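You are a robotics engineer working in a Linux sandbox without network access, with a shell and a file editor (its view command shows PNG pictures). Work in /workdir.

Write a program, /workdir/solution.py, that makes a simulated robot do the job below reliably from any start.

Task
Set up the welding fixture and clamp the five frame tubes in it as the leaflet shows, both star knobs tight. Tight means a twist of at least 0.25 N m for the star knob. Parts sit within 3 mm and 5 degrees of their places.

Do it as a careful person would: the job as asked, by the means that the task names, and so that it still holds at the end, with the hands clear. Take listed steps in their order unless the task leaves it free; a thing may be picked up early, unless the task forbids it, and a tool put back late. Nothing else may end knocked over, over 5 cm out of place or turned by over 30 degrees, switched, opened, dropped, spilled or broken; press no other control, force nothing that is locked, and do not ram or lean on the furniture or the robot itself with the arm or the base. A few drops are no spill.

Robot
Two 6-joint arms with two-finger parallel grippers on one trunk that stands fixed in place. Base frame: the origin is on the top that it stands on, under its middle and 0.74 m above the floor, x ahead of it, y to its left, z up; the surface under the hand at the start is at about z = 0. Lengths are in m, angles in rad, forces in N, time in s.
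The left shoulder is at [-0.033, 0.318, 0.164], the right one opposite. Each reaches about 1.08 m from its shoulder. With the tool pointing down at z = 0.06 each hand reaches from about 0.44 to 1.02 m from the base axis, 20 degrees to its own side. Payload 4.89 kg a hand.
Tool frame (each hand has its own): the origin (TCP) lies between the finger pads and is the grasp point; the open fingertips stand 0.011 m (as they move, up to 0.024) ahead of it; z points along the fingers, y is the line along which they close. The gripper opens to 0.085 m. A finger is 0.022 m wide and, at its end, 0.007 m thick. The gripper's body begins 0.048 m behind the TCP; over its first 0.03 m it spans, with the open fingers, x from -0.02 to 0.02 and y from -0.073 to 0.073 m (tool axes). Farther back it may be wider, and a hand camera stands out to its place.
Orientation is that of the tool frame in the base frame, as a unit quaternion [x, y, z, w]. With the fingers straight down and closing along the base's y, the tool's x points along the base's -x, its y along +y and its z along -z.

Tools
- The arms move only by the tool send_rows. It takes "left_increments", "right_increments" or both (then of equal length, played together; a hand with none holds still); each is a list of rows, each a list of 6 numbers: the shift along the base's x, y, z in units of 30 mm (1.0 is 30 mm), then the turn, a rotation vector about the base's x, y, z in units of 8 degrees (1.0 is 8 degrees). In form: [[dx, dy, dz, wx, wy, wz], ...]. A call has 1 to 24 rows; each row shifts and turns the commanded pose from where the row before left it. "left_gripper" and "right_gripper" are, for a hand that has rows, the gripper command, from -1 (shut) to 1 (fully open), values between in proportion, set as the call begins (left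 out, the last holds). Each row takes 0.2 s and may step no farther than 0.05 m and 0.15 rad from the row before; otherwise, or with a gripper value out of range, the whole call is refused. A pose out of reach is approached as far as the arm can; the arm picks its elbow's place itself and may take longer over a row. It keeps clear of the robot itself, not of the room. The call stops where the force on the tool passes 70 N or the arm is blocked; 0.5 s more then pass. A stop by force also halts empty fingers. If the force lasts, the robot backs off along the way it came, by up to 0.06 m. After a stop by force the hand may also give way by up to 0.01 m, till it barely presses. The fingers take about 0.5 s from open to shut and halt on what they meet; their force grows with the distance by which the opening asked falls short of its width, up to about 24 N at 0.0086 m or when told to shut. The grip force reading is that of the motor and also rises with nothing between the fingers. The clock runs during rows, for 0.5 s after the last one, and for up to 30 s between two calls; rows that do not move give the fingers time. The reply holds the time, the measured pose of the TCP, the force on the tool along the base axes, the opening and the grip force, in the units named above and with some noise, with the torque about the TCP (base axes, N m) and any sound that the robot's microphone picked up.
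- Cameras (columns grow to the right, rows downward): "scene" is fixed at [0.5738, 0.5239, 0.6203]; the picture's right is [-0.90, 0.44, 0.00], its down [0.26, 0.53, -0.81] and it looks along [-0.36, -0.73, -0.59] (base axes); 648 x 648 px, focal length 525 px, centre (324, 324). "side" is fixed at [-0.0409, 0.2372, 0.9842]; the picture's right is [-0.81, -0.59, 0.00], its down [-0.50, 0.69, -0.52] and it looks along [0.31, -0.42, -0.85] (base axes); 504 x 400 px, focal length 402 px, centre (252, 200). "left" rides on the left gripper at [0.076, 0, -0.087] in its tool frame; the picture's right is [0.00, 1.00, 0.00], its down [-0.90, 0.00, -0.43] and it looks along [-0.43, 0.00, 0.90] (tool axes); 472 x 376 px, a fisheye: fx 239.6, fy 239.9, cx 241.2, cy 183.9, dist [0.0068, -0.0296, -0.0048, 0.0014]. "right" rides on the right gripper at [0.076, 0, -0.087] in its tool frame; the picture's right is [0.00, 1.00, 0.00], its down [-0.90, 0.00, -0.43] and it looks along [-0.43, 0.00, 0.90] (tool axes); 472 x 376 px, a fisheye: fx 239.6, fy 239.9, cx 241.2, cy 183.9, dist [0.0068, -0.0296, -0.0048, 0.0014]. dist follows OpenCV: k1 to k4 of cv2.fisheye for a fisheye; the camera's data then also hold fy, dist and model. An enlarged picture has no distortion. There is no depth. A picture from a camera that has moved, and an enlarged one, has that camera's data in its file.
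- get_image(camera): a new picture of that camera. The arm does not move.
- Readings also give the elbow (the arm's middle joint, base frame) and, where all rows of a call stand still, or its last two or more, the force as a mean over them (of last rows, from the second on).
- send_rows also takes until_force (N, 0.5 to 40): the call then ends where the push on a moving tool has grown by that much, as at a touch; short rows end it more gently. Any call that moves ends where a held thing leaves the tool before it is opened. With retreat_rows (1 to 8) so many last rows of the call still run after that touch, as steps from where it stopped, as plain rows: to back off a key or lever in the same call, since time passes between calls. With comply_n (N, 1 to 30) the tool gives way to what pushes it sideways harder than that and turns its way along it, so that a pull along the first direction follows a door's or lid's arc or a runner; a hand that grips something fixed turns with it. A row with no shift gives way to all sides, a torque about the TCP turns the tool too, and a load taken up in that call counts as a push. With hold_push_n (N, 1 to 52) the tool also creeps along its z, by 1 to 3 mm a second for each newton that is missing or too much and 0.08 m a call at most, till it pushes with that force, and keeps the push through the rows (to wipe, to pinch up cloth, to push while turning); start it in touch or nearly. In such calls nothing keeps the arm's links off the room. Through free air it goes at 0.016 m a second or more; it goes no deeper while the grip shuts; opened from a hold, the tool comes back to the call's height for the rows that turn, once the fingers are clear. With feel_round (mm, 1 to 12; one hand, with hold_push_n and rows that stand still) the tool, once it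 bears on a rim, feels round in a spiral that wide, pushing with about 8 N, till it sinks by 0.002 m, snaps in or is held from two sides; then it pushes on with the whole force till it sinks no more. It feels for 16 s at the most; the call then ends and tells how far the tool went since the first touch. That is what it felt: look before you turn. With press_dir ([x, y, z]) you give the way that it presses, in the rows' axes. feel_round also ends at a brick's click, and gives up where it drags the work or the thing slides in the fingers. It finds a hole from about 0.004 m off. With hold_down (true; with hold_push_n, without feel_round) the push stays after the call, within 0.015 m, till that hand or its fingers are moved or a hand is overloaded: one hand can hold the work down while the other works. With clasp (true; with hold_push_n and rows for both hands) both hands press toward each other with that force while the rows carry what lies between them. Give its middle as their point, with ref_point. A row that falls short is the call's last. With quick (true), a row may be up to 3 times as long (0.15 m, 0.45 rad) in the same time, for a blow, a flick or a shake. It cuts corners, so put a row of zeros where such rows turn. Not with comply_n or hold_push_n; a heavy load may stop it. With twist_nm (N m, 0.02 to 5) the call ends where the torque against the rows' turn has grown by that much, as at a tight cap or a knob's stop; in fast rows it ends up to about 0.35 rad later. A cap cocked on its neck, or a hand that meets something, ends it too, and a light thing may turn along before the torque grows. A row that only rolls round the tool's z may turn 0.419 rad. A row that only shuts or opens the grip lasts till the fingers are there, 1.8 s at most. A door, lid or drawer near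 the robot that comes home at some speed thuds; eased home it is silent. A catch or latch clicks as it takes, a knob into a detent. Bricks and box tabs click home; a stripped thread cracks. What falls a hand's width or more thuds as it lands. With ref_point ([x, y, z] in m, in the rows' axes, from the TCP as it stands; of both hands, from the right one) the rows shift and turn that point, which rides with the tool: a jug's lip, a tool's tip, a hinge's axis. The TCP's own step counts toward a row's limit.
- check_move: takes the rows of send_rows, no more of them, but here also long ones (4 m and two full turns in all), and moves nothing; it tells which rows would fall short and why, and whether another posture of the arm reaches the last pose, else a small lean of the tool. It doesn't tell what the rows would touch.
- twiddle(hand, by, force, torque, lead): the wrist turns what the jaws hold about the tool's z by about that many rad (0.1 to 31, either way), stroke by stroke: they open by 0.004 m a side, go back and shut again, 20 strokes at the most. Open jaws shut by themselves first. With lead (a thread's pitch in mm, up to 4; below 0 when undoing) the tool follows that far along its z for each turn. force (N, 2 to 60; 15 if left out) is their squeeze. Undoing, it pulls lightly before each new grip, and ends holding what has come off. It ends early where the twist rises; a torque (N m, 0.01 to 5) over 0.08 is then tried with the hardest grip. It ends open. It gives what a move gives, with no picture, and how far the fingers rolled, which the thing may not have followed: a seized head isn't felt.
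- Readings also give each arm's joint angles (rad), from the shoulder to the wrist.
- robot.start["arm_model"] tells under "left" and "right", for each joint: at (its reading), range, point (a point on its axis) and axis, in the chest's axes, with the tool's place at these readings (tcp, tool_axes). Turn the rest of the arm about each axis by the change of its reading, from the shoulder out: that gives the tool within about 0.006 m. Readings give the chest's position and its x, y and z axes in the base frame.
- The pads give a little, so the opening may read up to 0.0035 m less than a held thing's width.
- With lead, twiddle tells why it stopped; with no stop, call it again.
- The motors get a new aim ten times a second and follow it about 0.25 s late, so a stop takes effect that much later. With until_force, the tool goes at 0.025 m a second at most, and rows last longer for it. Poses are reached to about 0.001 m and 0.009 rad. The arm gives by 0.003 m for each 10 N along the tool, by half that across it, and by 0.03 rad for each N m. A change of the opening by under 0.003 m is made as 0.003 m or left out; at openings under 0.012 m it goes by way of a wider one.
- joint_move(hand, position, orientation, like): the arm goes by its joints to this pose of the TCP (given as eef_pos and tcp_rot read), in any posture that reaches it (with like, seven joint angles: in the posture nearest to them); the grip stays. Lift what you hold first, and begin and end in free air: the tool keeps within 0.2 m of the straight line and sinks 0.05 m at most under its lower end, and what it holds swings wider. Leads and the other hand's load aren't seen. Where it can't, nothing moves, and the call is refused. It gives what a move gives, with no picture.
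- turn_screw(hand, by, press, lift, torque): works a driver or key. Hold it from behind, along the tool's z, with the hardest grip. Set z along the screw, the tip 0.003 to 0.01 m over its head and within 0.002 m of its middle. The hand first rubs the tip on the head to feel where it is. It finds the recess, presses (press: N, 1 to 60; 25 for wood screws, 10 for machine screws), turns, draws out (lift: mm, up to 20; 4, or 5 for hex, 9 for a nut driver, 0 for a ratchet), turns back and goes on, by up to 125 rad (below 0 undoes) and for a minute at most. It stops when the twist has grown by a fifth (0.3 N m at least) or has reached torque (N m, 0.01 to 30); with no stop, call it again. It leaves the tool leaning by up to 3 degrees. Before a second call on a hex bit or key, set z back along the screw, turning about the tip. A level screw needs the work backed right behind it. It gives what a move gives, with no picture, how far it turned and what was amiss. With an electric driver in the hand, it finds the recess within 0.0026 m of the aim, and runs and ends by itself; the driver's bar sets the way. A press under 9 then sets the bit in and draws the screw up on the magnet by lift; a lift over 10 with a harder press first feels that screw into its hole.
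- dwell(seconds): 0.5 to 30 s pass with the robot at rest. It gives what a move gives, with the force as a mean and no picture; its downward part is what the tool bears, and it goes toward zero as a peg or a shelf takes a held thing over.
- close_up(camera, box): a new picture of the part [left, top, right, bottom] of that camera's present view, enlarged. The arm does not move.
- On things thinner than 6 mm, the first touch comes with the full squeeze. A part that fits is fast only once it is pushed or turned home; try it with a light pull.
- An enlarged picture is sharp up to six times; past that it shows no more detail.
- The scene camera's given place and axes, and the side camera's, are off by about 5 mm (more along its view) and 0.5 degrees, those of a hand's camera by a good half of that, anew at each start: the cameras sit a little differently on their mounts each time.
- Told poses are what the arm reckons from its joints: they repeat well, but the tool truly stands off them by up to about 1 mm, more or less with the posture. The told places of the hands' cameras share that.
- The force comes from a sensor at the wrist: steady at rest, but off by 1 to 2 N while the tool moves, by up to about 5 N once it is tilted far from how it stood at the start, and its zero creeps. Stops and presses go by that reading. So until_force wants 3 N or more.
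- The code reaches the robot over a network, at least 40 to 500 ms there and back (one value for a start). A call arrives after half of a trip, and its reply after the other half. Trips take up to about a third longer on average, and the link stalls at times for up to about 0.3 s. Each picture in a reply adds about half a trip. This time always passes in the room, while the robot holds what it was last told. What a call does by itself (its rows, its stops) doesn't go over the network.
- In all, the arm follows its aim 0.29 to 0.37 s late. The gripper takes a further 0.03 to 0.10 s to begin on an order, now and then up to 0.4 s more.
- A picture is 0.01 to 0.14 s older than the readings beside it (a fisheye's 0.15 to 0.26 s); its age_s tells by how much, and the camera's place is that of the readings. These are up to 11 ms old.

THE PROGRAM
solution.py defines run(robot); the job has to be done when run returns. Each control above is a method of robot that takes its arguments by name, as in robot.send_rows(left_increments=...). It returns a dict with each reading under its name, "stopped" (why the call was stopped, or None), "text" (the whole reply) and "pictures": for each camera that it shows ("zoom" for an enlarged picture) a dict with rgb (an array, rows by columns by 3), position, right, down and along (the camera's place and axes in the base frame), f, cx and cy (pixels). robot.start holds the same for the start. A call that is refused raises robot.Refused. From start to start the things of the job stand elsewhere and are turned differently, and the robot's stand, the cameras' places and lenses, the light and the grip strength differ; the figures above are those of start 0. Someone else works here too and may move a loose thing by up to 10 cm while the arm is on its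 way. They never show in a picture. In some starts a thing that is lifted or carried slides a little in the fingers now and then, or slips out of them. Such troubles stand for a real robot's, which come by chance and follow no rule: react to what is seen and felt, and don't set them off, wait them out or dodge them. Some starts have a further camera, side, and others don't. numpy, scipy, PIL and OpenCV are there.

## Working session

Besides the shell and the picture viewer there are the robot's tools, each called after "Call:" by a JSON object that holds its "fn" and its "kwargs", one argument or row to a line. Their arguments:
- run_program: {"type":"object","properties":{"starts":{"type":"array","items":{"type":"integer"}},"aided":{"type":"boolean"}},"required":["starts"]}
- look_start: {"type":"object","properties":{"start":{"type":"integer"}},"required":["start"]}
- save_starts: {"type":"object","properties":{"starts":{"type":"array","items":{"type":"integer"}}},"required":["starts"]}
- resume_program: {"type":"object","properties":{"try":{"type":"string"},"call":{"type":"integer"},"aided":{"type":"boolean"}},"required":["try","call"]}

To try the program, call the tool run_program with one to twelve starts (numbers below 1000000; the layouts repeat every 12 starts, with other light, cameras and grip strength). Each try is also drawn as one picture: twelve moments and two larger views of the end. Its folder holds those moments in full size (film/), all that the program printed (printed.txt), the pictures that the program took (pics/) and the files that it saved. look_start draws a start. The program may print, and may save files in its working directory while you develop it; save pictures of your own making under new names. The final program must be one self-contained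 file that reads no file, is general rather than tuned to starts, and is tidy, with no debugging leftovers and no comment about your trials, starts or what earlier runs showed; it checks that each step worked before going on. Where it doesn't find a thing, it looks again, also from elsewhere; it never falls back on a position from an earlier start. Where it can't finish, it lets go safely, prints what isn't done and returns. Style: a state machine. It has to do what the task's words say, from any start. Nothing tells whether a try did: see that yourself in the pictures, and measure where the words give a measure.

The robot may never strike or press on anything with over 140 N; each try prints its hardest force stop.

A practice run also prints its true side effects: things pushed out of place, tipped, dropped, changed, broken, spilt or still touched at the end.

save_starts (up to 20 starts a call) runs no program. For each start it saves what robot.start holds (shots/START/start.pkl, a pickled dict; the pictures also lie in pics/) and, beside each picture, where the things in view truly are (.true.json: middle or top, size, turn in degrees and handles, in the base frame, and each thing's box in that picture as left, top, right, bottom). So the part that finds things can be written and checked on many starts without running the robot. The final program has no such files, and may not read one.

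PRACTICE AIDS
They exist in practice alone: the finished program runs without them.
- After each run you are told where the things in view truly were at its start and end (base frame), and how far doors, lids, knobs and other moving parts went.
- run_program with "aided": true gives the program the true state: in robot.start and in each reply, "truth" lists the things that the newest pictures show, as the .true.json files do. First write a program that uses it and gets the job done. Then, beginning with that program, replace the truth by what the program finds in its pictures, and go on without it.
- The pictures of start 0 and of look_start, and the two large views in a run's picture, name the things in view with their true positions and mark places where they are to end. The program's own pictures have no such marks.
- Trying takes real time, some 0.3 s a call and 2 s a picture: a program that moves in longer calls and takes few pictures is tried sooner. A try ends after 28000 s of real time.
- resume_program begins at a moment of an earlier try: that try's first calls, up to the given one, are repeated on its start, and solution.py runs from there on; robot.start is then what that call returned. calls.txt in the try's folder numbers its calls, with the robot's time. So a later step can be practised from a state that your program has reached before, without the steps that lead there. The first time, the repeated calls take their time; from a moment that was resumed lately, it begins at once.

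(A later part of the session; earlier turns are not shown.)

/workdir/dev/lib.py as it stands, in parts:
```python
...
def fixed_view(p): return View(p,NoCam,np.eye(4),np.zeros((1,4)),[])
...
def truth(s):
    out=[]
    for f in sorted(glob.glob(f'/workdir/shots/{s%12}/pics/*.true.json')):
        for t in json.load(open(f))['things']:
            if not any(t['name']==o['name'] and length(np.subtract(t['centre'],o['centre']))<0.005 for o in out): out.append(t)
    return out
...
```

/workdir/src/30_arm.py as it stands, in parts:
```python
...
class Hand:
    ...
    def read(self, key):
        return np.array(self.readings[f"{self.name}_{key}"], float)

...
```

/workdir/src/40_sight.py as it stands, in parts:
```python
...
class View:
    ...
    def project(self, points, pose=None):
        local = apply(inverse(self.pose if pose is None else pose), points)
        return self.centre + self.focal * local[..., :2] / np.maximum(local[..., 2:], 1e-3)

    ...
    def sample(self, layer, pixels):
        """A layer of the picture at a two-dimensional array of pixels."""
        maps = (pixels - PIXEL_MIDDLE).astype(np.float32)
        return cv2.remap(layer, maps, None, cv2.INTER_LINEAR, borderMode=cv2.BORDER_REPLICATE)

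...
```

```bash
cd /workdir && cat src/40_sight.py src/50_parts.py
```

```text
# ------------------------------------------------------------------ pictures

PIXEL_MIDDLE = 0.25
GAMMA = 2.2


def told_pose(picture):
    axes = np.array([picture["right"], picture["down"], picture["along"]]).T
    return frame(picture["position"], Rotation.from_matrix(axes).as_matrix())


def above(values, level, softness):
    return special.expit((values - level) / softness).astype(np.float32)


class Camera:
    """A hand's fisheye camera, and what is learnt about it on the way."""

    def __init__(self, name, picture, tool):
        self.name = name
        self.mount = inverse(tool) @ told_pose(picture)
        self.focal, self.centre = picture["f"], np.array([picture["cx"], picture["cy"]])
        self.size = np.array(picture["rgb"].shape[1::-1])
        self.error = np.eye(4)          # the true camera in the frame of the told one
        self.grey = None                # the plate's colour as this camera shows it

    def pixels(self, tool, points):
        local = apply(inverse(tool @ self.mount), points)
        return self.centre + self.focal * unit(local[:, :2]) * angle(local, Z)[:, None]

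    def box(self, tool, points):
        """The square part of the fisheye picture that holds the points."""
        pixels = np.clip(self.pixels(tool, points), 0, self.size)
        low, high = pixels.min(0), pixels.max(0)
        side = np.clip(max(high - low), 80, 280)
        corner = np.clip((low + high - side) / 2, 0, self.size - side)
        return [int(v) for v in (*corner, *corner + side)]


class View:
    """An enlarged, undistorted picture, with the robot as it stood in it."""

    def __init__(self, picture, camera, tool, balls, arms):
        self.rgb, self.camera, self.tool = picture["rgb"], camera, tool
        self.told = told_pose(picture)
        self.focal, self.centre = picture["f"], np.array([picture["cx"], picture["cy"]])
        self.size = np.array(self.rgb.shape[1::-1])
        self.balls = np.c_[apply(tool, balls[:, :3]), balls[:, 3]]
        self.arms = Solids(arms)

    @property
    def pose(self):
        return self.told @ self.camera.error

    @cached_property
    def light(self):
        """The picture in linear light, where a blurred edge stays in its place."""
        return cv2.GaussianBlur((self.rgb.astype(np.float32) / 255) ** GAMMA, (0, 0), 0.7)

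    @cached_property
    def logs(self):
        return np.log(cv2.GaussianBlur(self.rgb.astype(np.float32), (0, 0), 0.8) + 4)

    @cached_property
    def colours(self):
        """For each colour of a part, how much each pixel looks like it."""
        red, green, blue = (self.logs - self.camera.grey).transpose(2, 0, 1)
        a, b = (red - green) / 0.23, (green - blue) / 0.34      # the bench's wood is (1, 1)
        warmth = (a + b) / 2
        reddish, bluish = above(a - np.maximum(b, 0), 2, 0.3), above(-warmth, 0.9, 0.2)
        neutral = above(-np.abs(warmth), -0.5, 0.12)
        dark = above(-green - 0.7 * np.maximum(warmth, 0), -0.1, 0.15) * (1 - reddish) * (1 - bluish)
        return {"red": reddish, "blue": bluish,
                "brass": above(b - a / 2, 1, 0.12),
                "steel": neutral * (above(green, -0.5, 0.15) + above(green, 0.25, 0.12)) / 2,
                "black": dark * (1 + above(-green, 0.3, 0.12)) / 2}

    def project(self, points, pose=None):
        local = apply(inverse(self.pose if pose is None else pose), points)
        return self.centre + self.focal * local[..., :2] / np.maximum(local[..., 2:], 1e-3)

    def scale(self, points):
        """Pixels per metre at the points."""
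        return self.focal / np.maximum(apply(inverse(self.pose), points)[..., 2], 1e-3)

    def sees(self, points, solids, border=3):
        """Which points lie in the picture and are not hidden."""
        pixels, eye = self.project(points), self.pose[:3, 3]
        seen = np.all((pixels > border) & (pixels < self.size - 1 - border), axis=1)
        rays = points[seen] - eye
        free = np.min([solids.first_hit(eye, unit(rays)), self.arms.first_hit(eye, unit(rays)),
                       first_ball_hit(eye, unit(rays), self.balls)], axis=0)
        seen[seen] = free > length(rays) - 0.003
        return seen

    def sample(self, layer, pixels):
        """A layer of the picture at a two-dimensional array of pixels."""
        maps = (pixels - PIXEL_MIDDLE).astype(np.float32)
        return cv2.remap(layer, maps, None, cv2.INTER_LINEAR, borderMode=cv2.BORDER_REPLICATE)

    def edges(self, points, normals, reach, inside):
        """Find an outline near where it is expected.

        It is sought along each point's outward normal in the picture, as a sharp change of
        colour at which the layer `inside` falls off. Returns its pixels and their weights.
        """
        pixels = self.project(points)
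        spans = np.maximum(reach * self.scale(points), 2.5)
        steps = np.linspace(-1.5, 1.5, 49)
        lines = pixels[:, None] + (spans[:, None] * steps)[..., None] * normals[:, None]
        beside = normals[:, None, ::-1] * (1.5, -1.5)
        colour = sum(self.sample(self.light, lines + k * beside) for k in (-1, 0, 1)) / 3
        change = length(ndimage.gaussian_filter1d(colour, 1.0, axis=1, order=1))
        fall = -ndimage.gaussian_filter1d(self.sample(inside, lines), 4.0, axis=1, order=1) * 10
        merit = np.sqrt(change) * (0.1 + np.clip(fall, 0, 1)) * np.exp(-steps ** 2 / 2) * (np.abs(steps) <= 1)
        peaks = (change >= np.roll(change, 1, 1)) & (change >= np.roll(change, -1, 1))
        best = np.argmax(merit * peaks, axis=1).clip(1, len(steps) - 2)
        rows = np.arange(len(points))
        before, peak, after = (change[rows, best + k] for k in (-1, 0, 1))
        fraction = np.clip((after - before) / np.maximum(4 * peak - 2 * before - 2 * after, 1e-9), -0.5, 0.5)
        offsets = spans * np.interp(best + fraction, np.arange(len(steps)), steps)
        contrast = peak / (spans * (steps[1] - steps[0])) / (colour[rows, best].mean(1) + 0.005)
        weights = np.clip(contrast / 0.08, 0, 1) * np.clip(0.3 + fall[rows, best], 0, 1) * peaks[rows, best]
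        return pixels + offsets[:, None] * normals, weights


class Chart:
    """A grid over part of the bench, on which pictures are laid flat."""

    PITCH = 0.002

    def __init__(self, low, high, plate=None):
        xs, ys = (np.arange(a, b, self.PITCH) for a, b in zip(low, high))
        self.xy = np.stack(np.meshgrid(xs, ys, indexing="ij"), axis=-1)
        self.shape = self.xy.shape[:2]
        self.ground = np.zeros(self.shape) if plate is None else ground(plate, self.xy)

    def points(self, height):
        return np.dstack([self.xy, self.ground + height])

    def lay(self, view, layer, height):
        return view.sample(layer, view.project(self.points(height)))

    def seen(self, view, solids, height):
        coarse = self.points(height)[::3, ::3]
        seen = view.sees(coarse.reshape(-1, 3), solids).reshape(coarse.shape[:2])
        seen = ndimage.binary_erosion(seen, border_value=1)
        return seen.repeat(3, 0).repeat(3, 1)[:self.shape[0], :self.shape[1]].astype(np.float32)

    @classmethod
    def stencil(cls, radius):
        """Offsets of the cells round a middle cell."""
        span = np.arange(-int(radius / cls.PITCH), int(radius / cls.PITCH) + 1) * cls.PITCH
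        return np.stack(np.meshgrid(span, span, indexing="ij"), axis=-1)


def correlate(layer, stencil):
    return cv2.filter2D(layer, -1, stencil.astype(np.float32), borderType=cv2.BORDER_CONSTANT)


# ------------------------------------------------------------------ finding the plate


def find_plate(view):
    """The pose that fits the plate's grid of holes best, and the share of holes seen there."""
    below = view.pose[:2, 3]
    chart = Chart(below - 0.5, below + 0.5)
    light = chart.lay(view, view.logs[..., 2], PLATE_TOP)
    spots = ndimage.grey_closing(cv2.GaussianBlur(light, (0, 0), 1.5), 13) - cv2.GaussianBlur(light, (0, 0), 1.5)
    spots = cv2.GaussianBlur(np.clip(spots / 0.4, 0, 1), (0, 0), 1) * chart.seen(view, Solids([]), PLATE_TOP)
    offsets = Chart.stencil(0.24)
    best = (0, None)
    for yaw in np.radians(np.arange(-30, 31, 1.5)):
        stencil = np.zeros(offsets.shape[:2])
        for marks, sign in ((HOLES, 1), (BETWEEN_HOLES, -1)):
            cells = np.rint((apply(turn(Z * yaw), marks)[:, :2] - offsets[0, 0]) / Chart.PITCH).astype(int)
            stencil[cells[:, 0], cells[:, 1]] = sign / len(marks)
        score = correlate(spots, stencil)
        if score.max() > best[0]:
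            best = score.max(), turn(Z * yaw, (*chart.xy.reshape(-1, 2)[score.argmax()], PLATE_TOP))
    return best[1], best[0]


def rims(view, pose, middles, radius, count=16):
    """Points on level circles in a frame, and their outward normals in the picture."""
    t = np.arange(count) * 2 * np.pi / count
    spokes = np.c_[np.cos(t), np.sin(t), 0 * t]
    points = (np.reshape(middles, (-1, 1, 3)) + radius * spokes).reshape(-1, 3)
    ahead = points + 1e-4 * np.tile(np.cross(Z, spokes), (len(points) // count, 1))
    tangents = unit(view.project(apply(pose, ahead)) - view.project(apply(pose, points)))
    return points, tangents[:, ::-1] * (-1, 1)


def nudged(pose, x):
    return pose @ turn(x[3:6], x[:3])


def calibrate(camera, views, plate, solids):
    """Fit the camera's mount and the plate's pose to the rims of the holes.

    Sets the camera's error and grey. Returns the plate's pose and the typical misfit.
    """
    for reach in (0.007, 0.005, 0.003, 0.0015, 0.001):
        found = []
        for view in views:
            points, normals = rims(view, plate, HOLES, HOLE_RADIUS)
            seen = view.sees(apply(plate, points), solids, border=12)
            if seen.any():
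                points, normals = points[seen], normals[seen]
                pixels, weights = view.edges(apply(plate, points), normals, reach, -view.logs[..., 2])
                found.append((view, points, normals, pixels, weights / view.scale(apply(plate, points))))

        def misfit(x):
            rows = [weights * np.sum(normals * (view.project(apply(nudged(plate, x[6:]), points),
                                                             nudged(view.pose, x)) - pixels), axis=1)
                    for view, points, normals, pixels, weights in found]
            mount, lie = difference(np.eye(4), nudged(camera.error, x)), nudged(plate, x[6:])
            return 1000 * np.concatenate([*rows, mount[0] * 0.1, mount[1] * 0.02, lie[2, :2] * 0.05,
                                          [(lie[2, 3] - PLATE_TOP) * 0.1]])

        fit = optimize.least_squares(misfit, np.zeros(12), loss="soft_l1", f_scale=250 * reach, x_scale=0.001)
        camera.error, plate = nudged(camera.error, fit.x), nudged(plate, fit.x[6:])
    bare = apply(plate, BETWEEN_HOLES)
    camera.grey = np.median(np.vstack(
        [view.sample(view.logs, view.project(bare)[None])[0, view.sees(bare, solids)] for view in views]), axis=0)
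    return plate, np.median(np.abs(fit.fun)) / 1000


# ------------------------------------------------------------------ finding the parts

FOUND = 0.35                    # the least score of an outline that counts as a part
LYING = np.array([0.02, 0.02, 0.002, 0.01, 0.01, 0.5])      # how far a pose may be off: shifts, turns
ANYHOW = np.array([0.02, 0.02, 0.02, 0.3, 0.3, 0.5])


def outline(view, kind, pose, spacing=0.004):
    """Points of a part, in its frame, that make its outline in a view, and their normals."""
    pieces = []
    for corners in kind.coloured(pose[2, :3]):
        pixels = view.project(apply(pose, corners))
        order = cv2.convexHull(pixels.astype(np.float32), returnPoints=False).ravel()
        sides = np.roll(pixels[order], -1, axis=0) - pixels[order]
        pieces.append((corners[order], pixels[order], unit(sides)[:, ::-1] * (1, -1)))
    all_points, all_normals = [], []
    for corners, pixels, normals in pieces:
        sides = np.roll(corners, -1, axis=0) - corners
        ends = np.cumsum(length(sides))
        stations = np.arange(spacing / 2, ends[-1], spacing)
        k = np.searchsorted(ends, stations)
        points = corners[k] + sides[k] - unit(sides[k]) * (ends[k] - stations)[:, None]
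        outside = view.project(apply(pose, points)) + normals[k] * 0.001 * view.scale(pose[:3, 3])
        free = np.all([np.max(outside @ n.T - np.sum(p * n, axis=1), axis=1) > 0 for _, p, n in pieces], axis=0)
        all_points.append(points[free])
        all_normals.append(normals[k][free])
    if kind.bore and abs(pose[2, 2]) > 0.7:
        side = np.sign(pose[2, 2])
        points, normals = rims(view, pose, Z * side * kind.body[0].half[2], kind.bore)
        all_points.append(points)
        all_normals.append(-side * normals)
    return np.vstack(all_points), np.vstack(all_normals)


def visible_outline(view, kind, pose, solids):
    points, normals = outline(view, kind, pose)
    seen = view.sees(apply(pose, points), solids, border=6)
    return points[seen], normals[seen]


def showing(views, kind, pose):
    """The views that may hold something of a part."""
    middle = apply(pose, kind.middle)
    return [view for view in views if np.all(
        np.abs(view.project(middle) - view.size / 2) < view.size / 2 + kind.size * view.scale(middle))]


def score(kind, pose, views, solids):
    """How well the part's colour ends at its outline: on the whole, and on its worst side."""
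    steps, sides = [], []
    for view in views:
        points, normals = visible_outline(view, kind, pose, solids)
        if len(points):
            points = apply(pose, points)
            across = normals * np.maximum(0.0025 * view.scale(points), 2)[:, None]
            pixels = view.project(points)
            inner, outer = view.sample(view.colours[kind.colour], np.array([pixels - across, pixels + across]))
            steps.append(inner - outer)
            way = normals @ view.pose[:2, :2].T
            sides.append(np.floor(np.arctan2(way[:, 1], way[:, 0]) * 4 / np.pi))
    if sum(map(len, steps)) < 12:
        return 0.0
    steps, sides = np.concatenate(steps), np.concatenate(sides)
    worst = min(steps[sides == k].mean() for k in set(sides) if np.sum(sides == k) > 1)
    return float(2 * steps.mean() + worst) / 3


def fit(kind, pose, views, solids, play, reaches=(0.007, 0.004, 0.002, 0.0012), axes=np.eye(3)):
    """The pose near a given one that best fits the part's outline in the views.

    The play tells how far the given pose may be off, along and about the axes.
    """
    middle, x = apply(pose, kind.middle), np.zeros(6)

    def posed(x):
        return shifted(turn_about(middle, axes @ (x * play)[3:]) @ pose, axes @ (x * play)[:3])

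    for reach in reaches:
        found, now = [], posed(x)
        for view in views:
            points, normals = visible_outline(view, kind, now, solids)
            if len(points):
                pixels, weights = view.edges(apply(now, points), normals, reach, view.colours[kind.colour])
                noise = np.hypot(0.5, reach / 4 * view.scale(apply(now, points)))
                found.append((view, points, normals, pixels, weights, noise))

        def misfit(x):
            rows, moved = [x], posed(x)
            for view, points, normals, pixels, weights, noise in found:
                off = np.sum(normals * (view.project(apply(moved, points)) - pixels), axis=1) / noise
                rows.append(0.5 * weights * off / (1 + off ** 2) ** 0.3)
            return np.concatenate(rows)

        x = optimize.least_squares(misfit, x, method="lm", ftol=1e-3).x
    return posed(x)


def footprints(kind, rest, yaw):
    """Stencils of the part seen from above, and of a band round it."""
    pose = kind.resting(rest, yaw, 0, 0, 0)
    offsets = Chart.stencil(kind.size + 0.014)
    inside = np.zeros(offsets.shape[:2], np.uint8)
    for corners in kind.hulls:
        cells = (apply(pose, corners)[:, 1::-1] - offsets[0, 0]) / Chart.PITCH
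        cv2.fillConvexPoly(inside, cv2.convexHull(np.int32(cells * 16)), 1, shift=4)
    distance = ndimage.distance_transform_edt(inside == 0) * Chart.PITCH
    core, band = ndimage.binary_erosion(inside), (distance > 0.002) & (distance < 0.009)
    return core / core.sum(), band / band.sum()


def proposals(kind, rest, views, chart, solids):
    """Poses at which the views, laid flat at the part's height, show its shape in its colour."""
    lying = kind.resting(rest, 0, 0, 0, 0)
    height = np.mean([apply(lying, c)[:, 2].mean() + 0.002 for c in kind.coloured(lying[2, :3])])
    total, weight = np.zeros((2, *chart.shape), np.float32)
    for view in views:
        seen = chart.seen(view, solids, height)
        total += seen * chart.lay(view, view.colours[kind.colour], height)
        weight += seen
    colour = total / np.maximum(weight, 1)
    upright = abs(rest[2, 2]) > 0.99
    span = np.pi / 3 if kind is KNOB and upright else np.pi if len(kind.alike) in (4, 8) else 2 * np.pi
    yaws = [0.0] if kind.round and upright else np.arange(0, span, min(0.008 / kind.size, 0.25))
    best, best_yaw = np.zeros((2, *chart.shape))
    for yaw in yaws:
        core, band = footprints(kind, rest, yaw)
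        match = correlate(colour, core - band)
        best_yaw[match > best] = yaw
        best = np.maximum(best, match)
    peaks = np.argwhere((best == ndimage.maximum_filter(best, 9)) & (best > 0.2))
    peaks = sorted(map(tuple, peaks), key=lambda cell: -best[cell])
    return [(best[cell], kind.resting(rest, best_yaw[cell], *chart.xy[cell], chart.ground[cell])) for cell in peaks]


def overlaps(part, solids):
    """Whether a part lies well inside other things."""
    core = part.kind.middle + 0.6 * (part.kind.skin[:, :3] - part.kind.middle)
    return np.mean(solids.distance(apply(part.pose, core)) < 0) > 0.15


def settled(kind, pose, plate):
    """The pose laid exactly on the ground, if it is close to a way in which the part rests."""
    middle = apply(pose, kind.middle)
    for rest, like in itertools.product(kind.rests, [np.eye(4)] + kind.alike):
        up = (pose @ like)[:3, :3] @ rest[2, :3]
        if angle(up, Z) < (0.13 if kind is not BLOCK else 0.035):
            level = turn_about(middle, swing(up, Z)) @ pose
            gap = apply(level, kind.corners)[:, 2].min() - ground(plate, middle)
            return shifted(level, -gap * Z) if abs(gap) < 0.003 else pose
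    return pose


def find_parts(wanted, views, chart, plate, things):
    """Find loose parts. Wanted tells how many of each kind may be there; things are known."""
    solids, parts = Solids(things), []
    for kind, count in wanted.items():
        candidates = []
        for rest in kind.rests:
            for _, pose in proposals(kind, rest, views, chart, solids)[:2 * count + 4]:
                taken = Solids(things + [p for part in parts for p in part.prisms()])
                if over(BENCH, plate, pose[:3, 3]) and not overlaps(Part(kind, pose), taken):
                    near = showing(views, kind, pose)
                    pose = fit(kind, pose, near, solids, ANYHOW if kind is BLOCK else LYING * (1, 1, 5, 5, 5, 1))
                    candidates.append(Part(kind, settled(kind, pose, plate), score(kind, pose, near, solids)))
        for part in sorted(candidates, key=lambda part: -part.score):
            taken = Solids(things + [p for other in parts for p in other.prisms()])
            if part.score > FOUND and count and not overlaps(part, taken):
                parts.append(part)
                count -= 1
            elif DEBUG: DEBUG.append(part)
    return parts
```

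```bash
cd /workdir && cat dev/survey_run.py dev/lib.py dev/t_find.py
```

```text
import pickle, time
def run(robot):
    w=Workplace(robot); right,left=w.hands
    out=dict(search=[],cal={},survey=[])
    try:
        t=time.time()
        grid=lambda x,y,r,z=0.: np.array([(x+a,y+b,z) for a in np.linspace(-r,r,5) for b in np.linspace(-r,r,5)])
        for y in (-0.45,-0.15,0.15):
            w.call_on(right)
            w.travel(right,tool_down((0.38,y,0.42),0.0))
            v=w.snap(right,grid(0.42,y,0.28)); out['search'].append(v)
            plate,score=find_plate(v); print('plate',y,score,None if plate is None else plate[:3,3].round(3),round(time.time()-t,1))
            if score>0.6: break
        w.plate=plate; w.choose_parking(); print([h.parking[0] for h in w.hands])
        for h in w.hands:
            views=[]
            for x,y,sight,yaw in ((-0.03,-0.13,DOWN,0.0),(0.05,-0.13,leaning(1.57,0.3),1.57),(0,0,leaning(0,0.5),0.0),(0.05,0.13,DOWN,-1.57),(-0.03,0.13,leaning(-1.57,0.3),-2.8)):
                v=w.look(apply(w.plate,HOLES[length(HOLES-(x,y,0))<0.11])+0.002*Z,0.22,hand=h,sight=sight,yaw=yaw,margin=0.02)
                if v is not None and x==0: out['search']+= [v,w.snap(h,apply(w.plate,HOLES[18:20]))]
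                if v is not None: views.append(v)
            out['cal'][h.name]=views
            if len(views)>=3:
                h.plate,mis=calibrate(h.camera,views,w.plate,Solids(w.furniture()))
                print(h.name,np.round(np.r_[difference(np.eye(4),h.camera.error)],4),np.round(np.r_[difference(np.eye(4),h.plate)],4),mis,round(time.time()-t,1))
                if h is right: w.plate=h.plate
        out['plate']=w.plate
        for j,y in enumerate(np.linspace(0.5,-0.5,6)):
            for x in (-0.28,-0.05,0.2)[::1 if j%2 else -1]:
                pts=apply(w.plate,grid(x,y,0.11,-0.02))
                pts=pts[Solids(w.furniture()[3:]).distance(pts)>0]
                if len(pts)<4: continue
                v=w.look(pts,0.36,margin=0.08)
                if v is not None: out['survey'].append(v); pass
    except Trouble as e:
        print('TROUBLE',e)
    print(len(out['survey']),time.time()-t,'clock',w.readings['clock'])
    def dump(v): return dict(rgb=v.rgb,told=v.told,f=v.focal,c=v.centre,tool=v.tool,balls=v.balls,arms=[(p.pose,p.half,p.radius) for p in v.arms.prisms],name=v.camera.name)
    pickle.dump(dict(search=[dump(v) for v in out['search']],cal={k:[dump(v) for v in vs] for k,vs in out['cal'].items()},survey=[dump(v) for v in out['survey']],plate=out.get('plate'),error={h.name:h.camera.error for h in w.hands}),open('survey.pkl','wb'))
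import pickle,glob,json,sys,time
exec(''.join(open(f).read() for f in sorted(glob.glob('/workdir/src/*.py'))))
np.set_printoptions(precision=4,suppress=True,linewidth=200)
YC=[-.34,-.44,-.09,-.04,-.54,-.14,-.44,-.54,-.44,-.54,-.44,-.04]
def start(s): return pickle.load(open(f'/workdir/shots/{s}/start.pkl','rb'))
def workplace(s):
    class R: start=globals()['start'](s%12)
    w=Workplace(R); w.plate=frame((.405,YC[s%12],.04)); return w
class NoCam: error=np.eye(4); name='fixed'
def fixed_view(p): return View(p,NoCam,np.eye(4),np.zeros((1,4)),[])
def draw_prisms(im,view,prisms,col=(0,255,0),sc=1):
    for p in prisms:
        a,b=p.ring(-p.half[2]),p.ring(p.half[2])
        segs=[(a[i-1],a[i]) for i in range(len(a))]+[(b[i-1],b[i]) for i in range(len(a))]+[(a[i],b[i]) for i in range(0,len(a),max(1,len(a)//4))]
        for u,v in segs:
            P=np.linspace(u,v,12); ok=apply(inverse(view.pose),P)[:,2]>0.03
            if ok.sum()>1:
                uv=view.project(P[ok])*sc-0.5
                cv2.polylines(im,[np.int32(np.clip(uv,-1e4,1e4)*16)],False,col,1,cv2.LINE_AA,4)
def save(path,ims,cols):
    h=max(i.shape[0] for i in ims); w=max(i.shape[1] for i in ims)
    M=np.zeros((h*((len(ims)+cols-1)//cols),w*cols,3),np.uint8)
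    for j,i in enumerate(ims):
        if i.ndim==2: i=np.dstack([i]*3)
        M[(j//cols)*h:(j//cols)*h+i.shape[0],(j%cols)*w:(j%cols)*w+i.shape[1]]=np.clip(i,0,255)
    cv2.imwrite(path,M[:,:,::-1])
def undump(d,cams):
    R=d['told']
    p=dict(rgb=d['rgb'],position=R[:3,3],right=R[:3,0],down=R[:3,1],along=R[:3,2],f=d['f'],cx=d['c'][0],cy=d['c'][1])
    v=View(p,cams[d['name']],d['tool'],np.zeros((1,4)),[Prism(*a) for a in d['arms']]); v.balls=d['balls']; return v
def load_survey(path):
    s=int(path.rstrip('/').split('start')[1]); D=pickle.load(open(path+'/survey.pkl','rb')); w=workplace(s)
    cams={h.name:h.camera for h in w.hands}
    for n,c in cams.items(): c.error=D['error'][n]
    w.plate=D['plate']
    return w,{k:[undump(d,cams) for d in v] for k,v in D['cal'].items()},[undump(d,cams) for d in D['survey']],[undump(d,cams) for d in D['search']]
def truth(s):
    out=[]
    for f in sorted(glob.glob(f'/workdir/shots/{s%12}/pics/*.true.json')):
        for t in json.load(open(f))['things']:
            if not any(t['name']==o['name'] and length(np.subtract(t['centre'],o['centre']))<0.005 for o in out): out.append(t)
    return out
def draw_part(im,v,kind,pose,col=(0,255,0),S=Solids([]),sc=1,off=(0,0)):
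    pts,nor=visible_outline(v,kind,pose,S)
    for q in (v.project(apply(pose,pts))-PIXEL_MIDDLE+0.5-off)*sc: cv2.circle(im,(int(q[0]),int(q[1])),1 if sc>1 else 0,col,-1)
def crop(v,kind,pose,size=240,S=Solids([]),layer=None):
    m=apply(pose,kind.middle); c=v.project(m); r=int(min(kind.size,0.08)*1.5*v.scale(m))+4
    o=np.int32(c)-r; src=v.rgb if layer is None else np.uint8(np.dstack([layer*255]*3))
    big=cv2.copyMakeBorder(src,1000,1000,1000,1000,cv2.BORDER_CONSTANT)[o[1]+1000:o[1]+1000+2*r,o[0]+1000:o[0]+1000+2*r]
    if big.shape[0]!=2*r or big.shape[1]!=2*r: return np.zeros((size,size,3),np.uint8)
    im=cv2.resize(big,(size,size),interpolation=cv2.INTER_CUBIC); draw_part(im,v,kind,pose,(0,255,0),S,size/(2*r),o); return im
BYNAME={k.name:k for k in KINDS}
exec(open('/workdir/dev/lib.py').read())
def draw_part(im,v,p,col,S=Solids([])):
    pts,nor=visible_outline(v,p.kind,p.pose,S)
    for q in v.project(apply(p.pose,pts)): cv2.circle(im,(int(q[0]),int(q[1])),0,col,-1)
def centre(p):
    c=np.vstack([q.corners() for q in p.kind.body+p.kind.pegs]); return apply(p.pose,(c.min(0)+c.max(0))/2)
if __name__=='__main__':
  for path in sys.argv[1:]:
    w,cal,sur,sea=load_survey(path); s=int(path.split('start')[1]); T=truth(s); DEBUG=[None]
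    for h in w.hands: h.plate,_=calibrate(h.camera,cal[h.name],w.plate,Solids(w.furniture()))
    t=time.time(); c=apply(w.plate,[(x,y,0) for x in BENCH[0] for y in BENCH[1]])
    chart=Chart(c.min(0)[:2],c.max(0)[:2],w.plate)
    parts=find_parts({k:k.count for k in KINDS},sur+cal['right'],chart,w.plate,w.furniture())
    print(path,len(parts),'t',round(time.time()-t,1))
    for k in KINDS:
        out=[]
        for p in parts:
            if p.kind is k:
                d=min([centre(p)-t['centre'] for t in T if t['name']==k.name]+[np.ones(3)],key=length)
                out.append(f"{p.score:.2f} {np.round(d*1000,1) if length(d)<0.03 else np.round(p.middle,3)}"+(f" t{np.degrees(angle(p.pose[:3,2],Z)):.1f}" if k is BLOCK else ''))
        rej=[round(p.score,2) for p in DEBUG[1:] if p.kind is k and min([length(p.middle-q.middle) for q in parts if q.kind is k]+[1])>0.02]
        print('  ',k.name,' | '.join(out),'rej',rej[:3])
    ims=[]
    for v in sur:
        im=v.rgb.copy()
        for p in parts: draw_part(im,v,p,(0,255,0),Solids(w.furniture()))
        ims.append(im)
    save('v/a.png',ims,4); pickle.dump([(p.kind.name,p.pose) for p in parts],open(f'dev/parts{s}.pkl','wb'))
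```

```bash
cd /workdir && ls pics v shots/0/pics runs/009_start3 runs/009_start3/pics runs/008_start3 && cat runs/009_start3/calls.txt | head -80
```

```text
pics:

runs/008_start3:
calls.txt
film
film.png
log1.pkl
pics
printed.txt
solution.py

runs/009_start3:
calls.txt
film
film.png
log1.pkl
pics
printed.txt
solution.py

runs/009_start3/pics:
000_left.json
000_left.png
000_right.json
000_right.png
000_scene.json
000_scene.png
000_side.json
000_side.png
006_zoom.json
006_zoom.png
019_zoom.json
019_zoom.png
023_zoom.json
023_zoom.png
024_zoom.json
024_zoom.png
027_zoom.json
027_zoom.png
032_zoom.json
032_zoom.png
042_zoom.json
042_zoom.png
051_zoom.json
051_zoom.png
056_zoom.json
056_zoom.png
057_zoom.json
057_zoom.png
060_zoom.json
060_zoom.png
065_zoom.json
065_zoom.png
068_zoom.json
068_zoom.png
071_zoom.json
071_zoom.png
074_zoom.json
074_zoom.png

shots/0/pics:
000_left.json
000_left.png
000_left.true.json
000_right.json
000_right.png
000_right.true.json
000_scene.json
000_scene.png
000_scene.true.json
000_side.json
000_side.png
000_side.true.json

v:
a.png
b.png
m_left0.png
m_left1.png
m_right0.png
m_right1.png
m_scene0.png
m_scene1.png
m_side0.png
m_side1.png
1 3.4 s send_rows
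2 6.8 s send_rows
3 8.4 s send_rows
4 9.9 s dwell
5 10.3 s close_up
6 12.9 s send_rows
7 14.8 s send_rows
8 16.4 s dwell
9 18.2 s send_rows
10 20.8 s send_rows
11 23.5 s send_rows
12 24.7 s send_rows
13 26.0 s send_rows
14 27.6 s dwell
15 28.0 s close_up
16 31.7 s send_rows
17 33.2 s dwell
18 33.6 s close_up
19 34.2 s close_up
20 38.4 s send_rows
21 38.8 s close_up
22 41.7 s send_rows
23 45.3 s send_rows
24 46.6 s send_rows
25 47.0 s close_up
26 49.7 s send_rows
27 51.2 s dwell
28 53.0 s send_rows
29 54.7 s send_rows
30 58.3 s send_rows
31 59.9 s send_rows
32 61.4 s dwell
33 61.8 s close_up
34 64.4 s send_rows
35 66.4 s send_rows
36 68.0 s dwell
37 70.0 s send_rows
38 73.4 s send_rows
39 74.8 s dwell
40 75.2 s close_up
41 79.0 s send_rows
42 80.5 s dwell
43 80.8 s close_up
44 81.4 s close_up
45 85.6 s send_rows
46 86.0 s close_up
47 88.9 s send_rows
48 90.5 s send_rows
49 91.7 s send_rows
50 92.0 s close_up
51 93.9 s send_rows
52 95.4 s dwell
53 95.7 s close_up
54 148.9 s twiddle
55 149.4 s close_up
56 193.6 s twiddle
57 194.0 s close_up
```

View /workdir/start0/pics/000_scene.png

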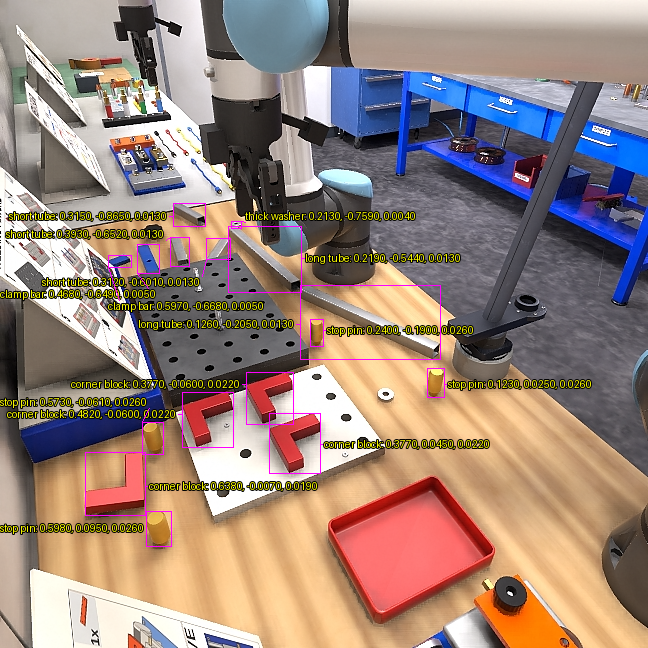

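```bash
cd /workdir && cat dev/mont.py && python - <<'E'
import cv2,numpy as np,glob
fs=sorted(glob.glob('runs/009_start3/pics/*zoom.png'))
ims=[cv2.resize(cv2.imread(f),(300,300),interpolation=cv2.INTER_AREA) for f in fs]
for i,f in zip(ims,fs): cv2.putText(i,f[-12:-9],(5,20),0,0.6,(0,255,0),2)
while len(ims)%5: ims.append(ims[0]*0)
cv2.imwrite('v/a.png',np.vstack([np.hstack(ims[i:i+5]) for i in range(0,len(ims),5)]))
E
cat runs/009_start3/solution.py | tail -70
```

```text
import sys
from PIL import Image
out=sys.argv[1]; cols=int(sys.argv[2]); fs=sys.argv[3:]
sc=1.0
if fs[0].startswith('x'): sc=float(fs[0][1:]); fs=fs[1:]
ims=[Image.open(f).convert('RGB') for f in fs]
if sc!=1: ims=[i.resize((int(i.width*sc),int(i.height*sc)),Image.LANCZOS) for i in ims]
w=max(i.width for i in ims); h=max(i.height for i in ims)
M=Image.new('RGB',(w*cols,h*((len(ims)+cols-1)//cols)))
for j,i in enumerate(ims): M.paste(i,((j%cols)*w,(j//cols)*h))
M.save(out)
        p0,R0=s.cmd[h]
        p=p0 if p is None else np.array(p,float); R=R0 if R is None else R
        rv=(R*R0.inv()).as_rotvec()
        n=int(max(1,np.ceil(np.linalg.norm(p-p0)/step),np.ceil(np.linalg.norm(rv)/astep)))
        row=list((p-p0)/n/0.03)+list(np.degrees(rv)/n/8)
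        rows=[[float(x) for x in row]]*n
        while rows:
            a={h+'_increments':rows[:24]}; rows=rows[24:]
            if grip is not None: a[h+'_gripper']=grip
            s.last=s.r.send_rows(**a,**kw)
            if s.last['stopped']: print('STOP',s.last['stopped']); break
        s.cmd[h]=(p,R)
        pass
        return s.last
import numpy as np, json
def project(c, P):
    P=np.atleast_2d(P)-np.array(c['position'])
    x=P@np.array(c['right']); y=P@np.array(c['down']); z=P@np.array(c['along'])
    if c.get('model')=='fisheye':
        r=np.hypot(x,y); t=np.arctan2(r,z); k=c['dist']
        td=t*(1+k[0]*t**2+k[1]*t**4+k[2]*t**6+k[3]*t**8)
        s=td/np.maximum(r,1e-9)
        return np.c_[c['cx']+c['f']*x*s, c['cy']+c['fy']*y*s]
    return np.c_[c['cx']+c['f']*x/z, c['cy']+c['f']*y/z]
LOG=[]
def shot(b,h,box=None,tag=''):
    r=b.r.get_image(camera=h) if box is None else b.r.close_up(camera=h,box=box)
    p=list(r['pictures'].values())[0]
    LOG.append(dict(tag=tag,h=h,pic=p,state={k:v for k,v in b.last.items() if k not in('text','truth','pictures')}))
    return p
def W(w): return w/0.085*2-1
def rep(b,h,tag):
    r=b.last=b.r.dwell(seconds=0.6)
    print(tag,r[h+'_eef_pos'],r[h+'_tcp_rot'],'F',r[h+'_mean force'],'T',r[h+'_torque'],'w',r[h+'_width'],r[h+'_finger_force'])
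def raw(b,h,rows,**kw):
    b.last=b.r.send_rows(**{h+'_increments':[[x/0.03 for x in r[:3]]+[np.degrees(x)/8 for x in r[3:]] for r in rows]},**kw)
    return b.last
def show(b,tag,yaws=(0,90)):
    b.go('right',[b.last['right_eef_pos'][0],b.last['right_eef_pos'][1],0.2])
    for y in yaws:
        b.go('right',[0.40,-0.05,0.22],pose(y,0)); rep(b,'right',tag+' held')
        shot(b,'left',[201,124,281,204],tag+' side%d'%y)
    shot(b,'right',[161,130,321,290],tag+' own')
    b.go('right',[0.40,-0.05,0.22],Rot.from_euler('x',60,degrees=True)*pose(0,0))
    shot(b,'left',[201,144,281,224],tag+' under')
    b.go('right',[0.40,-0.05,0.22],pose(0,0))
def take(b,tag,p,yaw,w):
    b.go('right',[p[0],p[1],0.2],pose(yaw,0),grip=W(w+0.02))
    b.go('right',[p[0],p[1],p[2]+0.06]); rep(b,'right',tag+' empty'); shot(b,'right',[161,100,321,260],tag+' pre')
    b.go('right',p,step=0.01)
    b.go('right',grip=-1); rep(b,'right',tag+' shut')
def run(robot):
    b=B(robot)
    b.go('left',[0.40,0.45,0.3],pose(-90,0))
    take(b,'pin',[0.159,0.115,0.055],0,0.024)
    b.go('right',[0.159,0.115,0.2]); b.go('right',[0.4,-0.05,0.22])
    b.go('left',[0.40,0.17,0.25],pose(-90,64.5))
    show(b,'pin')
    b.go('right',[0.405,-0.165,0.15],pose(90,0)); b.go('right',[0.4062,-0.165,0.105]); shot(b,'right',[161,100,321,260],'pin over')
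    b.go('right',[0.4062,-0.165,0.07],step=0.004,until_force=10); rep(b,'right','pin in')
    b.go('right',grip=W(0.044)); b.go('right',[0.405,-0.165,0.2])
    take(b,'knob',[0.3428,-0.465,0.035],0,0.044)
    show(b,'knob')
    b.go('right',[0.405,-0.115,0.15]); b.go('right',[0.405,-0.115,0.135]); shot(b,'right',[161,100,321,260],'knob over')
    b.go('right',[0.405,-0.115,0.11],step=0.004,until_force=6); rep(b,'right','knob on'); shot(b,'left',[201,50,281,130],'knob on')
    for k in range(2):
        r=b.last=robot.twiddle(hand='right',by=12.0,force=20,torque=0.35,lead=1.5)
        print([l for l in r['text'].split('\n') if not l.startswith(('left','chest'))]); print([k for k in r if not k.startswith(('left','chest'))])
        shot(b,'left',[201,50,281,130],'knob tw')
    pickle.dump(LOG,open('log1.pkl','wb'))
```

View /workdir/v/a.png

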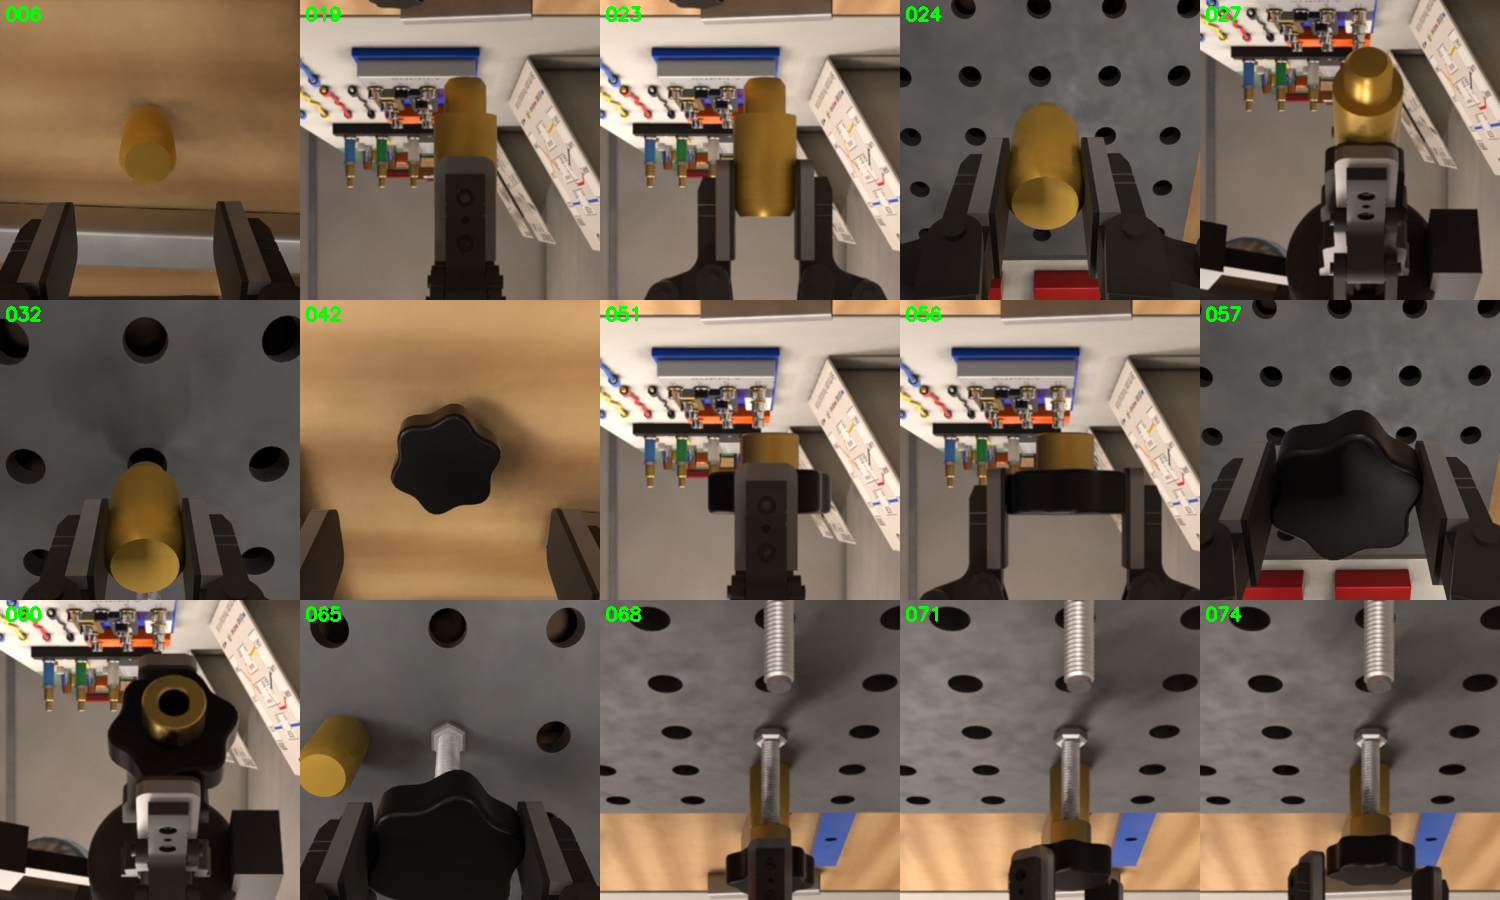

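```bash
cd /workdir && cat > dev/knobshape.py <<'E'
exec(open('/workdir/dev/lib.py').read())
L=pickle.load(open('runs/009_start3/log1.pkl','rb'))
for l in L:
    if l['tag']=='knob pre': p=l['pic']
v=fixed_view(p)
ch=np.stack(np.meshgrid(np.arange(-.04,.04,.0001),np.arange(-.04,.04,.0001),indexing='ij'),-1)
P=np.dstack([ch+(0.3428,-0.465),np.full(ch.shape[:2],0.030)])
im=v.sample(v.rgb,v.project(P))
f=im.astype(float); m=((f[...,0]-f[...,2])<12)&(f.mean(2)<70)
m=ndimage.binary_fill_holes(ndimage.binary_opening(m,iterations=3))
c=np.array(ndimage.center_of_mass(m)); print(c)
t=np.radians(np.arange(0,360,3)); r=[]
for a in t:
    s=np.arange(150,300); q=np.int32(c+s[:,None]*[np.cos(a),np.sin(a)]); r.append(s[np.argmin(m[q[:,0],q[:,1]])])
r=np.array(r)/10; print(r); F=np.fft.rfft(r)/len(r); print(np.round(np.abs(F[[0,1,2,3,6,12,18]])*[1,2,2,2,2,2,2],2))
im[m^ndimage.binary_erosion(m)]=(0,255,0)
cv2.imwrite('v/a.png',im[...,::-1])
E
python dev/knobshape.py
```

```text
[405.8715 385.4032]
[21.6 20.9 20.4 19.9 19.6 19.4 19.3 19.5 19.7 20.2 20.7 21.3 21.8 22.3 22.8 23.  23.  22.8 22.6 22.1 21.5 20.9 20.4 19.9 19.6 19.4 19.3 19.5 19.8 20.2 20.8 21.3 21.9 22.4 22.8 23.  23.  22.9 22.6
 22.1 21.4 21.  20.3 19.9 19.5 19.2 19.1 19.2 19.7 20.  20.6 21.1 21.8 22.3 22.7 23.  23.  22.9 22.7 22.1 21.5 21.  20.4 19.8 19.5 19.2 19.2 19.3 19.6 20.  20.6 21.1 21.8 22.3 22.7 21.7 21.8 21.8
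 22.6 22.  21.6 21.  20.5 19.9 19.4 19.2 19.1 19.2 19.5 19.9 20.5 21.1 21.7 22.3 22.8 23.  23.1 22.9 22.7 22.2 21.7 21.1 20.5 19.9 19.6 19.3 19.2 19.3 19.5 20.  20.5 21.1 21.7 22.2 22.8 23.  23.3
 22.9 22.7 22.2]
[21.08  0.1   0.05  0.06  1.86  0.02  0.04]
```

View /workdir/v/a.png

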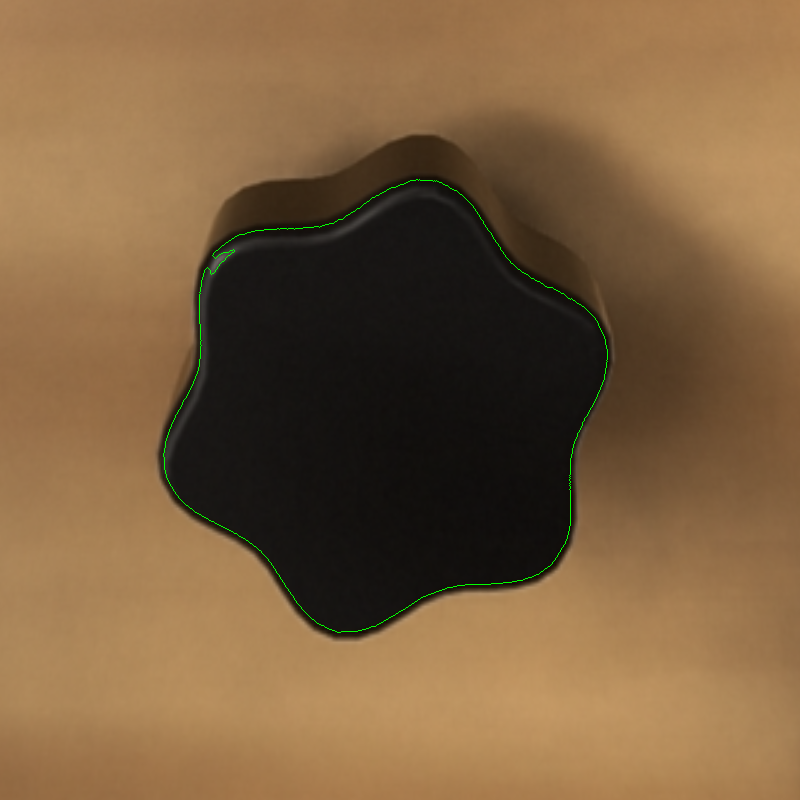

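```bash
cd /workdir && cat > /tmp/t.py <<'E'
exec(open('/workdir/dev/lib.py').read())
print(truth(0)[0]); 
from collections import Counter
C=Counter()
for s in range(12):
    for t in truth(s):
        C[(t['name'],round(t['centre'][2],3),tuple(np.round(t['size'],3)))]+=1
for k,v in sorted(C.items()): print(k[0],k[1],[float(x) for x in k[2]],v)
E
python /tmp/t.py; cat runs/009_start3/printed.txt | cut -c1-420 | tail -12
```

```text
{'name': 'corner block', 'centre': [0.377, 0.045, 0.022], 'size': [0.074, 0.074, 0.036], 'yaw': -90.0, 'tilt': 0, 'foot_top_z': [0.004, 0.04], 'box': [277, 97, 322, 143]}
clamp bar 0.005 [0.18, 0.028, 0.01] 24
corner block 0.019 [0.074, 0.074, 0.036] 19
corner block 0.02 [0.074, 0.074, 0.036] 1
corner block 0.021 [0.074, 0.074, 0.036] 1
corner block 0.022 [0.074, 0.074, 0.036] 27
long tube 0.013 [0.325, 0.025, 0.025] 24
short tube 0.013 [0.124, 0.025, 0.025] 36
stop pin 0.012 [0.024, 0.024, 0.052] 4
stop pin 0.026 [0.024, 0.024, 0.052] 43
stop pin 0.03 [0.024, 0.024, 0.052] 1
thick washer 0.004 [0.028, 0.028, 0.008] 12
STOP stopped in row 8 (right hand): the force on the tool changed by as much as was asked; the commanded pose now lies on the row's line, as far along as the tool got
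pin in [0.4053, -0.1649, 0.0812] [0.708, -0.706, 0.001, 0.001] F [-2.54, -0.71, 0.49] T [0.04, 0.21, 0.04] w 0.0236 27.9
knob empty [0.3431, -0.4646, 0.0952] [0.002, 1.0, -0.001, 0.0] F [-0.01, 0.03, -0.32] T [-0.01, -0.02, 0.02] w 0.0638 0.1
knob shut [0.3434, -0.4652, 0.035] [0.002, 1.0, -0.001, 0.0] F [-0.3, 0.11, -0.37] T [-0.01, -0.02, 0.01] w 0.0456 28.1
knob held [0.4002, -0.0505, 0.2204] [0.002, 1.0, -0.001, 0.0] F [-0.34, -0.29, -1.18] T [0.07, -0.03, 0.02] w 0.0456 27.9
knob held [0.4003, -0.0497, 0.2207] [0.707, -0.707, 0.0, 0.0] F [0.0, 0.09, -1.26] T [0.0, 0.03, 0.0] w 0.0456 27.7
STOP stopped in row 4 (right hand): the force on the tool changed by as much as was asked; the commanded pose now lies on the row's line, as far along as the tool got
knob on [0.4043, -0.1149, 0.1277] [0.0, 1.0, -0.003, -0.001] F [0.02, -0.28, -3.29] T [0.08, 0.01, -0.01] w 0.0441 27.6
['clock: 148.9', 'right_eef_pos: [0.405, -0.1148, 0.1295]', 'right_tcp_rot: [-0.279, 0.96, -0.003, 0.0]', 'right_force: [0.0, -0.3, -0.6]', 'right_mean force: [-0.14, -0.02, -0.69]', 'right_torque: [0.07, 0.01, 0.02]', 'right_width: 0.0657', 'right_finger_force: 0.1', 'right_joint angles: [0.431, 0.035, 0.0, 2.122, 2.157, 1.576, -0.133]', 'right_elbow: [0.071, -0.4068, 0.5891]', 'fingers rolled: 12.008', 'strokes: 6'
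['stopped', 'text', 'clock', 'right_eef_pos', 'right_tcp_rot', 'right_force', 'right_mean force', 'right_torque', 'right_width', 'right_finger_force', 'right_joint angles', 'right_elbow', 'fingers rolled', 'strokes', 'pictures']
['clock: 193.6', 'right_eef_pos: [0.4052, -0.1148, 0.1282]', 'right_tcp_rot: [0.843, 0.537, -0.004, 0.002]', 'right_force: [0.2, 0.2, -0.5]', 'right_mean force: [0.05, -0.2, -0.59]', 'right_torque: [0.01, 0.04, 0.02]', 'right_width: 0.0616', 'right_finger_force: 0.0', 'right_joint angles: [0.431, 0.04, 0.0, 2.121, 2.154, 1.576, 2.438]', 'right_elbow: [0.072, -0.407, 0.5891]', 'fingers rolled: 12.008', 'strokes: 5']
['stopped', 'text', 'clock', 'right_eef_pos', 'right_tcp_rot', 'right_force', 'right_mean force', 'right_torque', 'right_width', 'right_finger_force', 'right_joint angles', 'right_elbow', 'fingers rolled', 'strokes', 'pictures']
```

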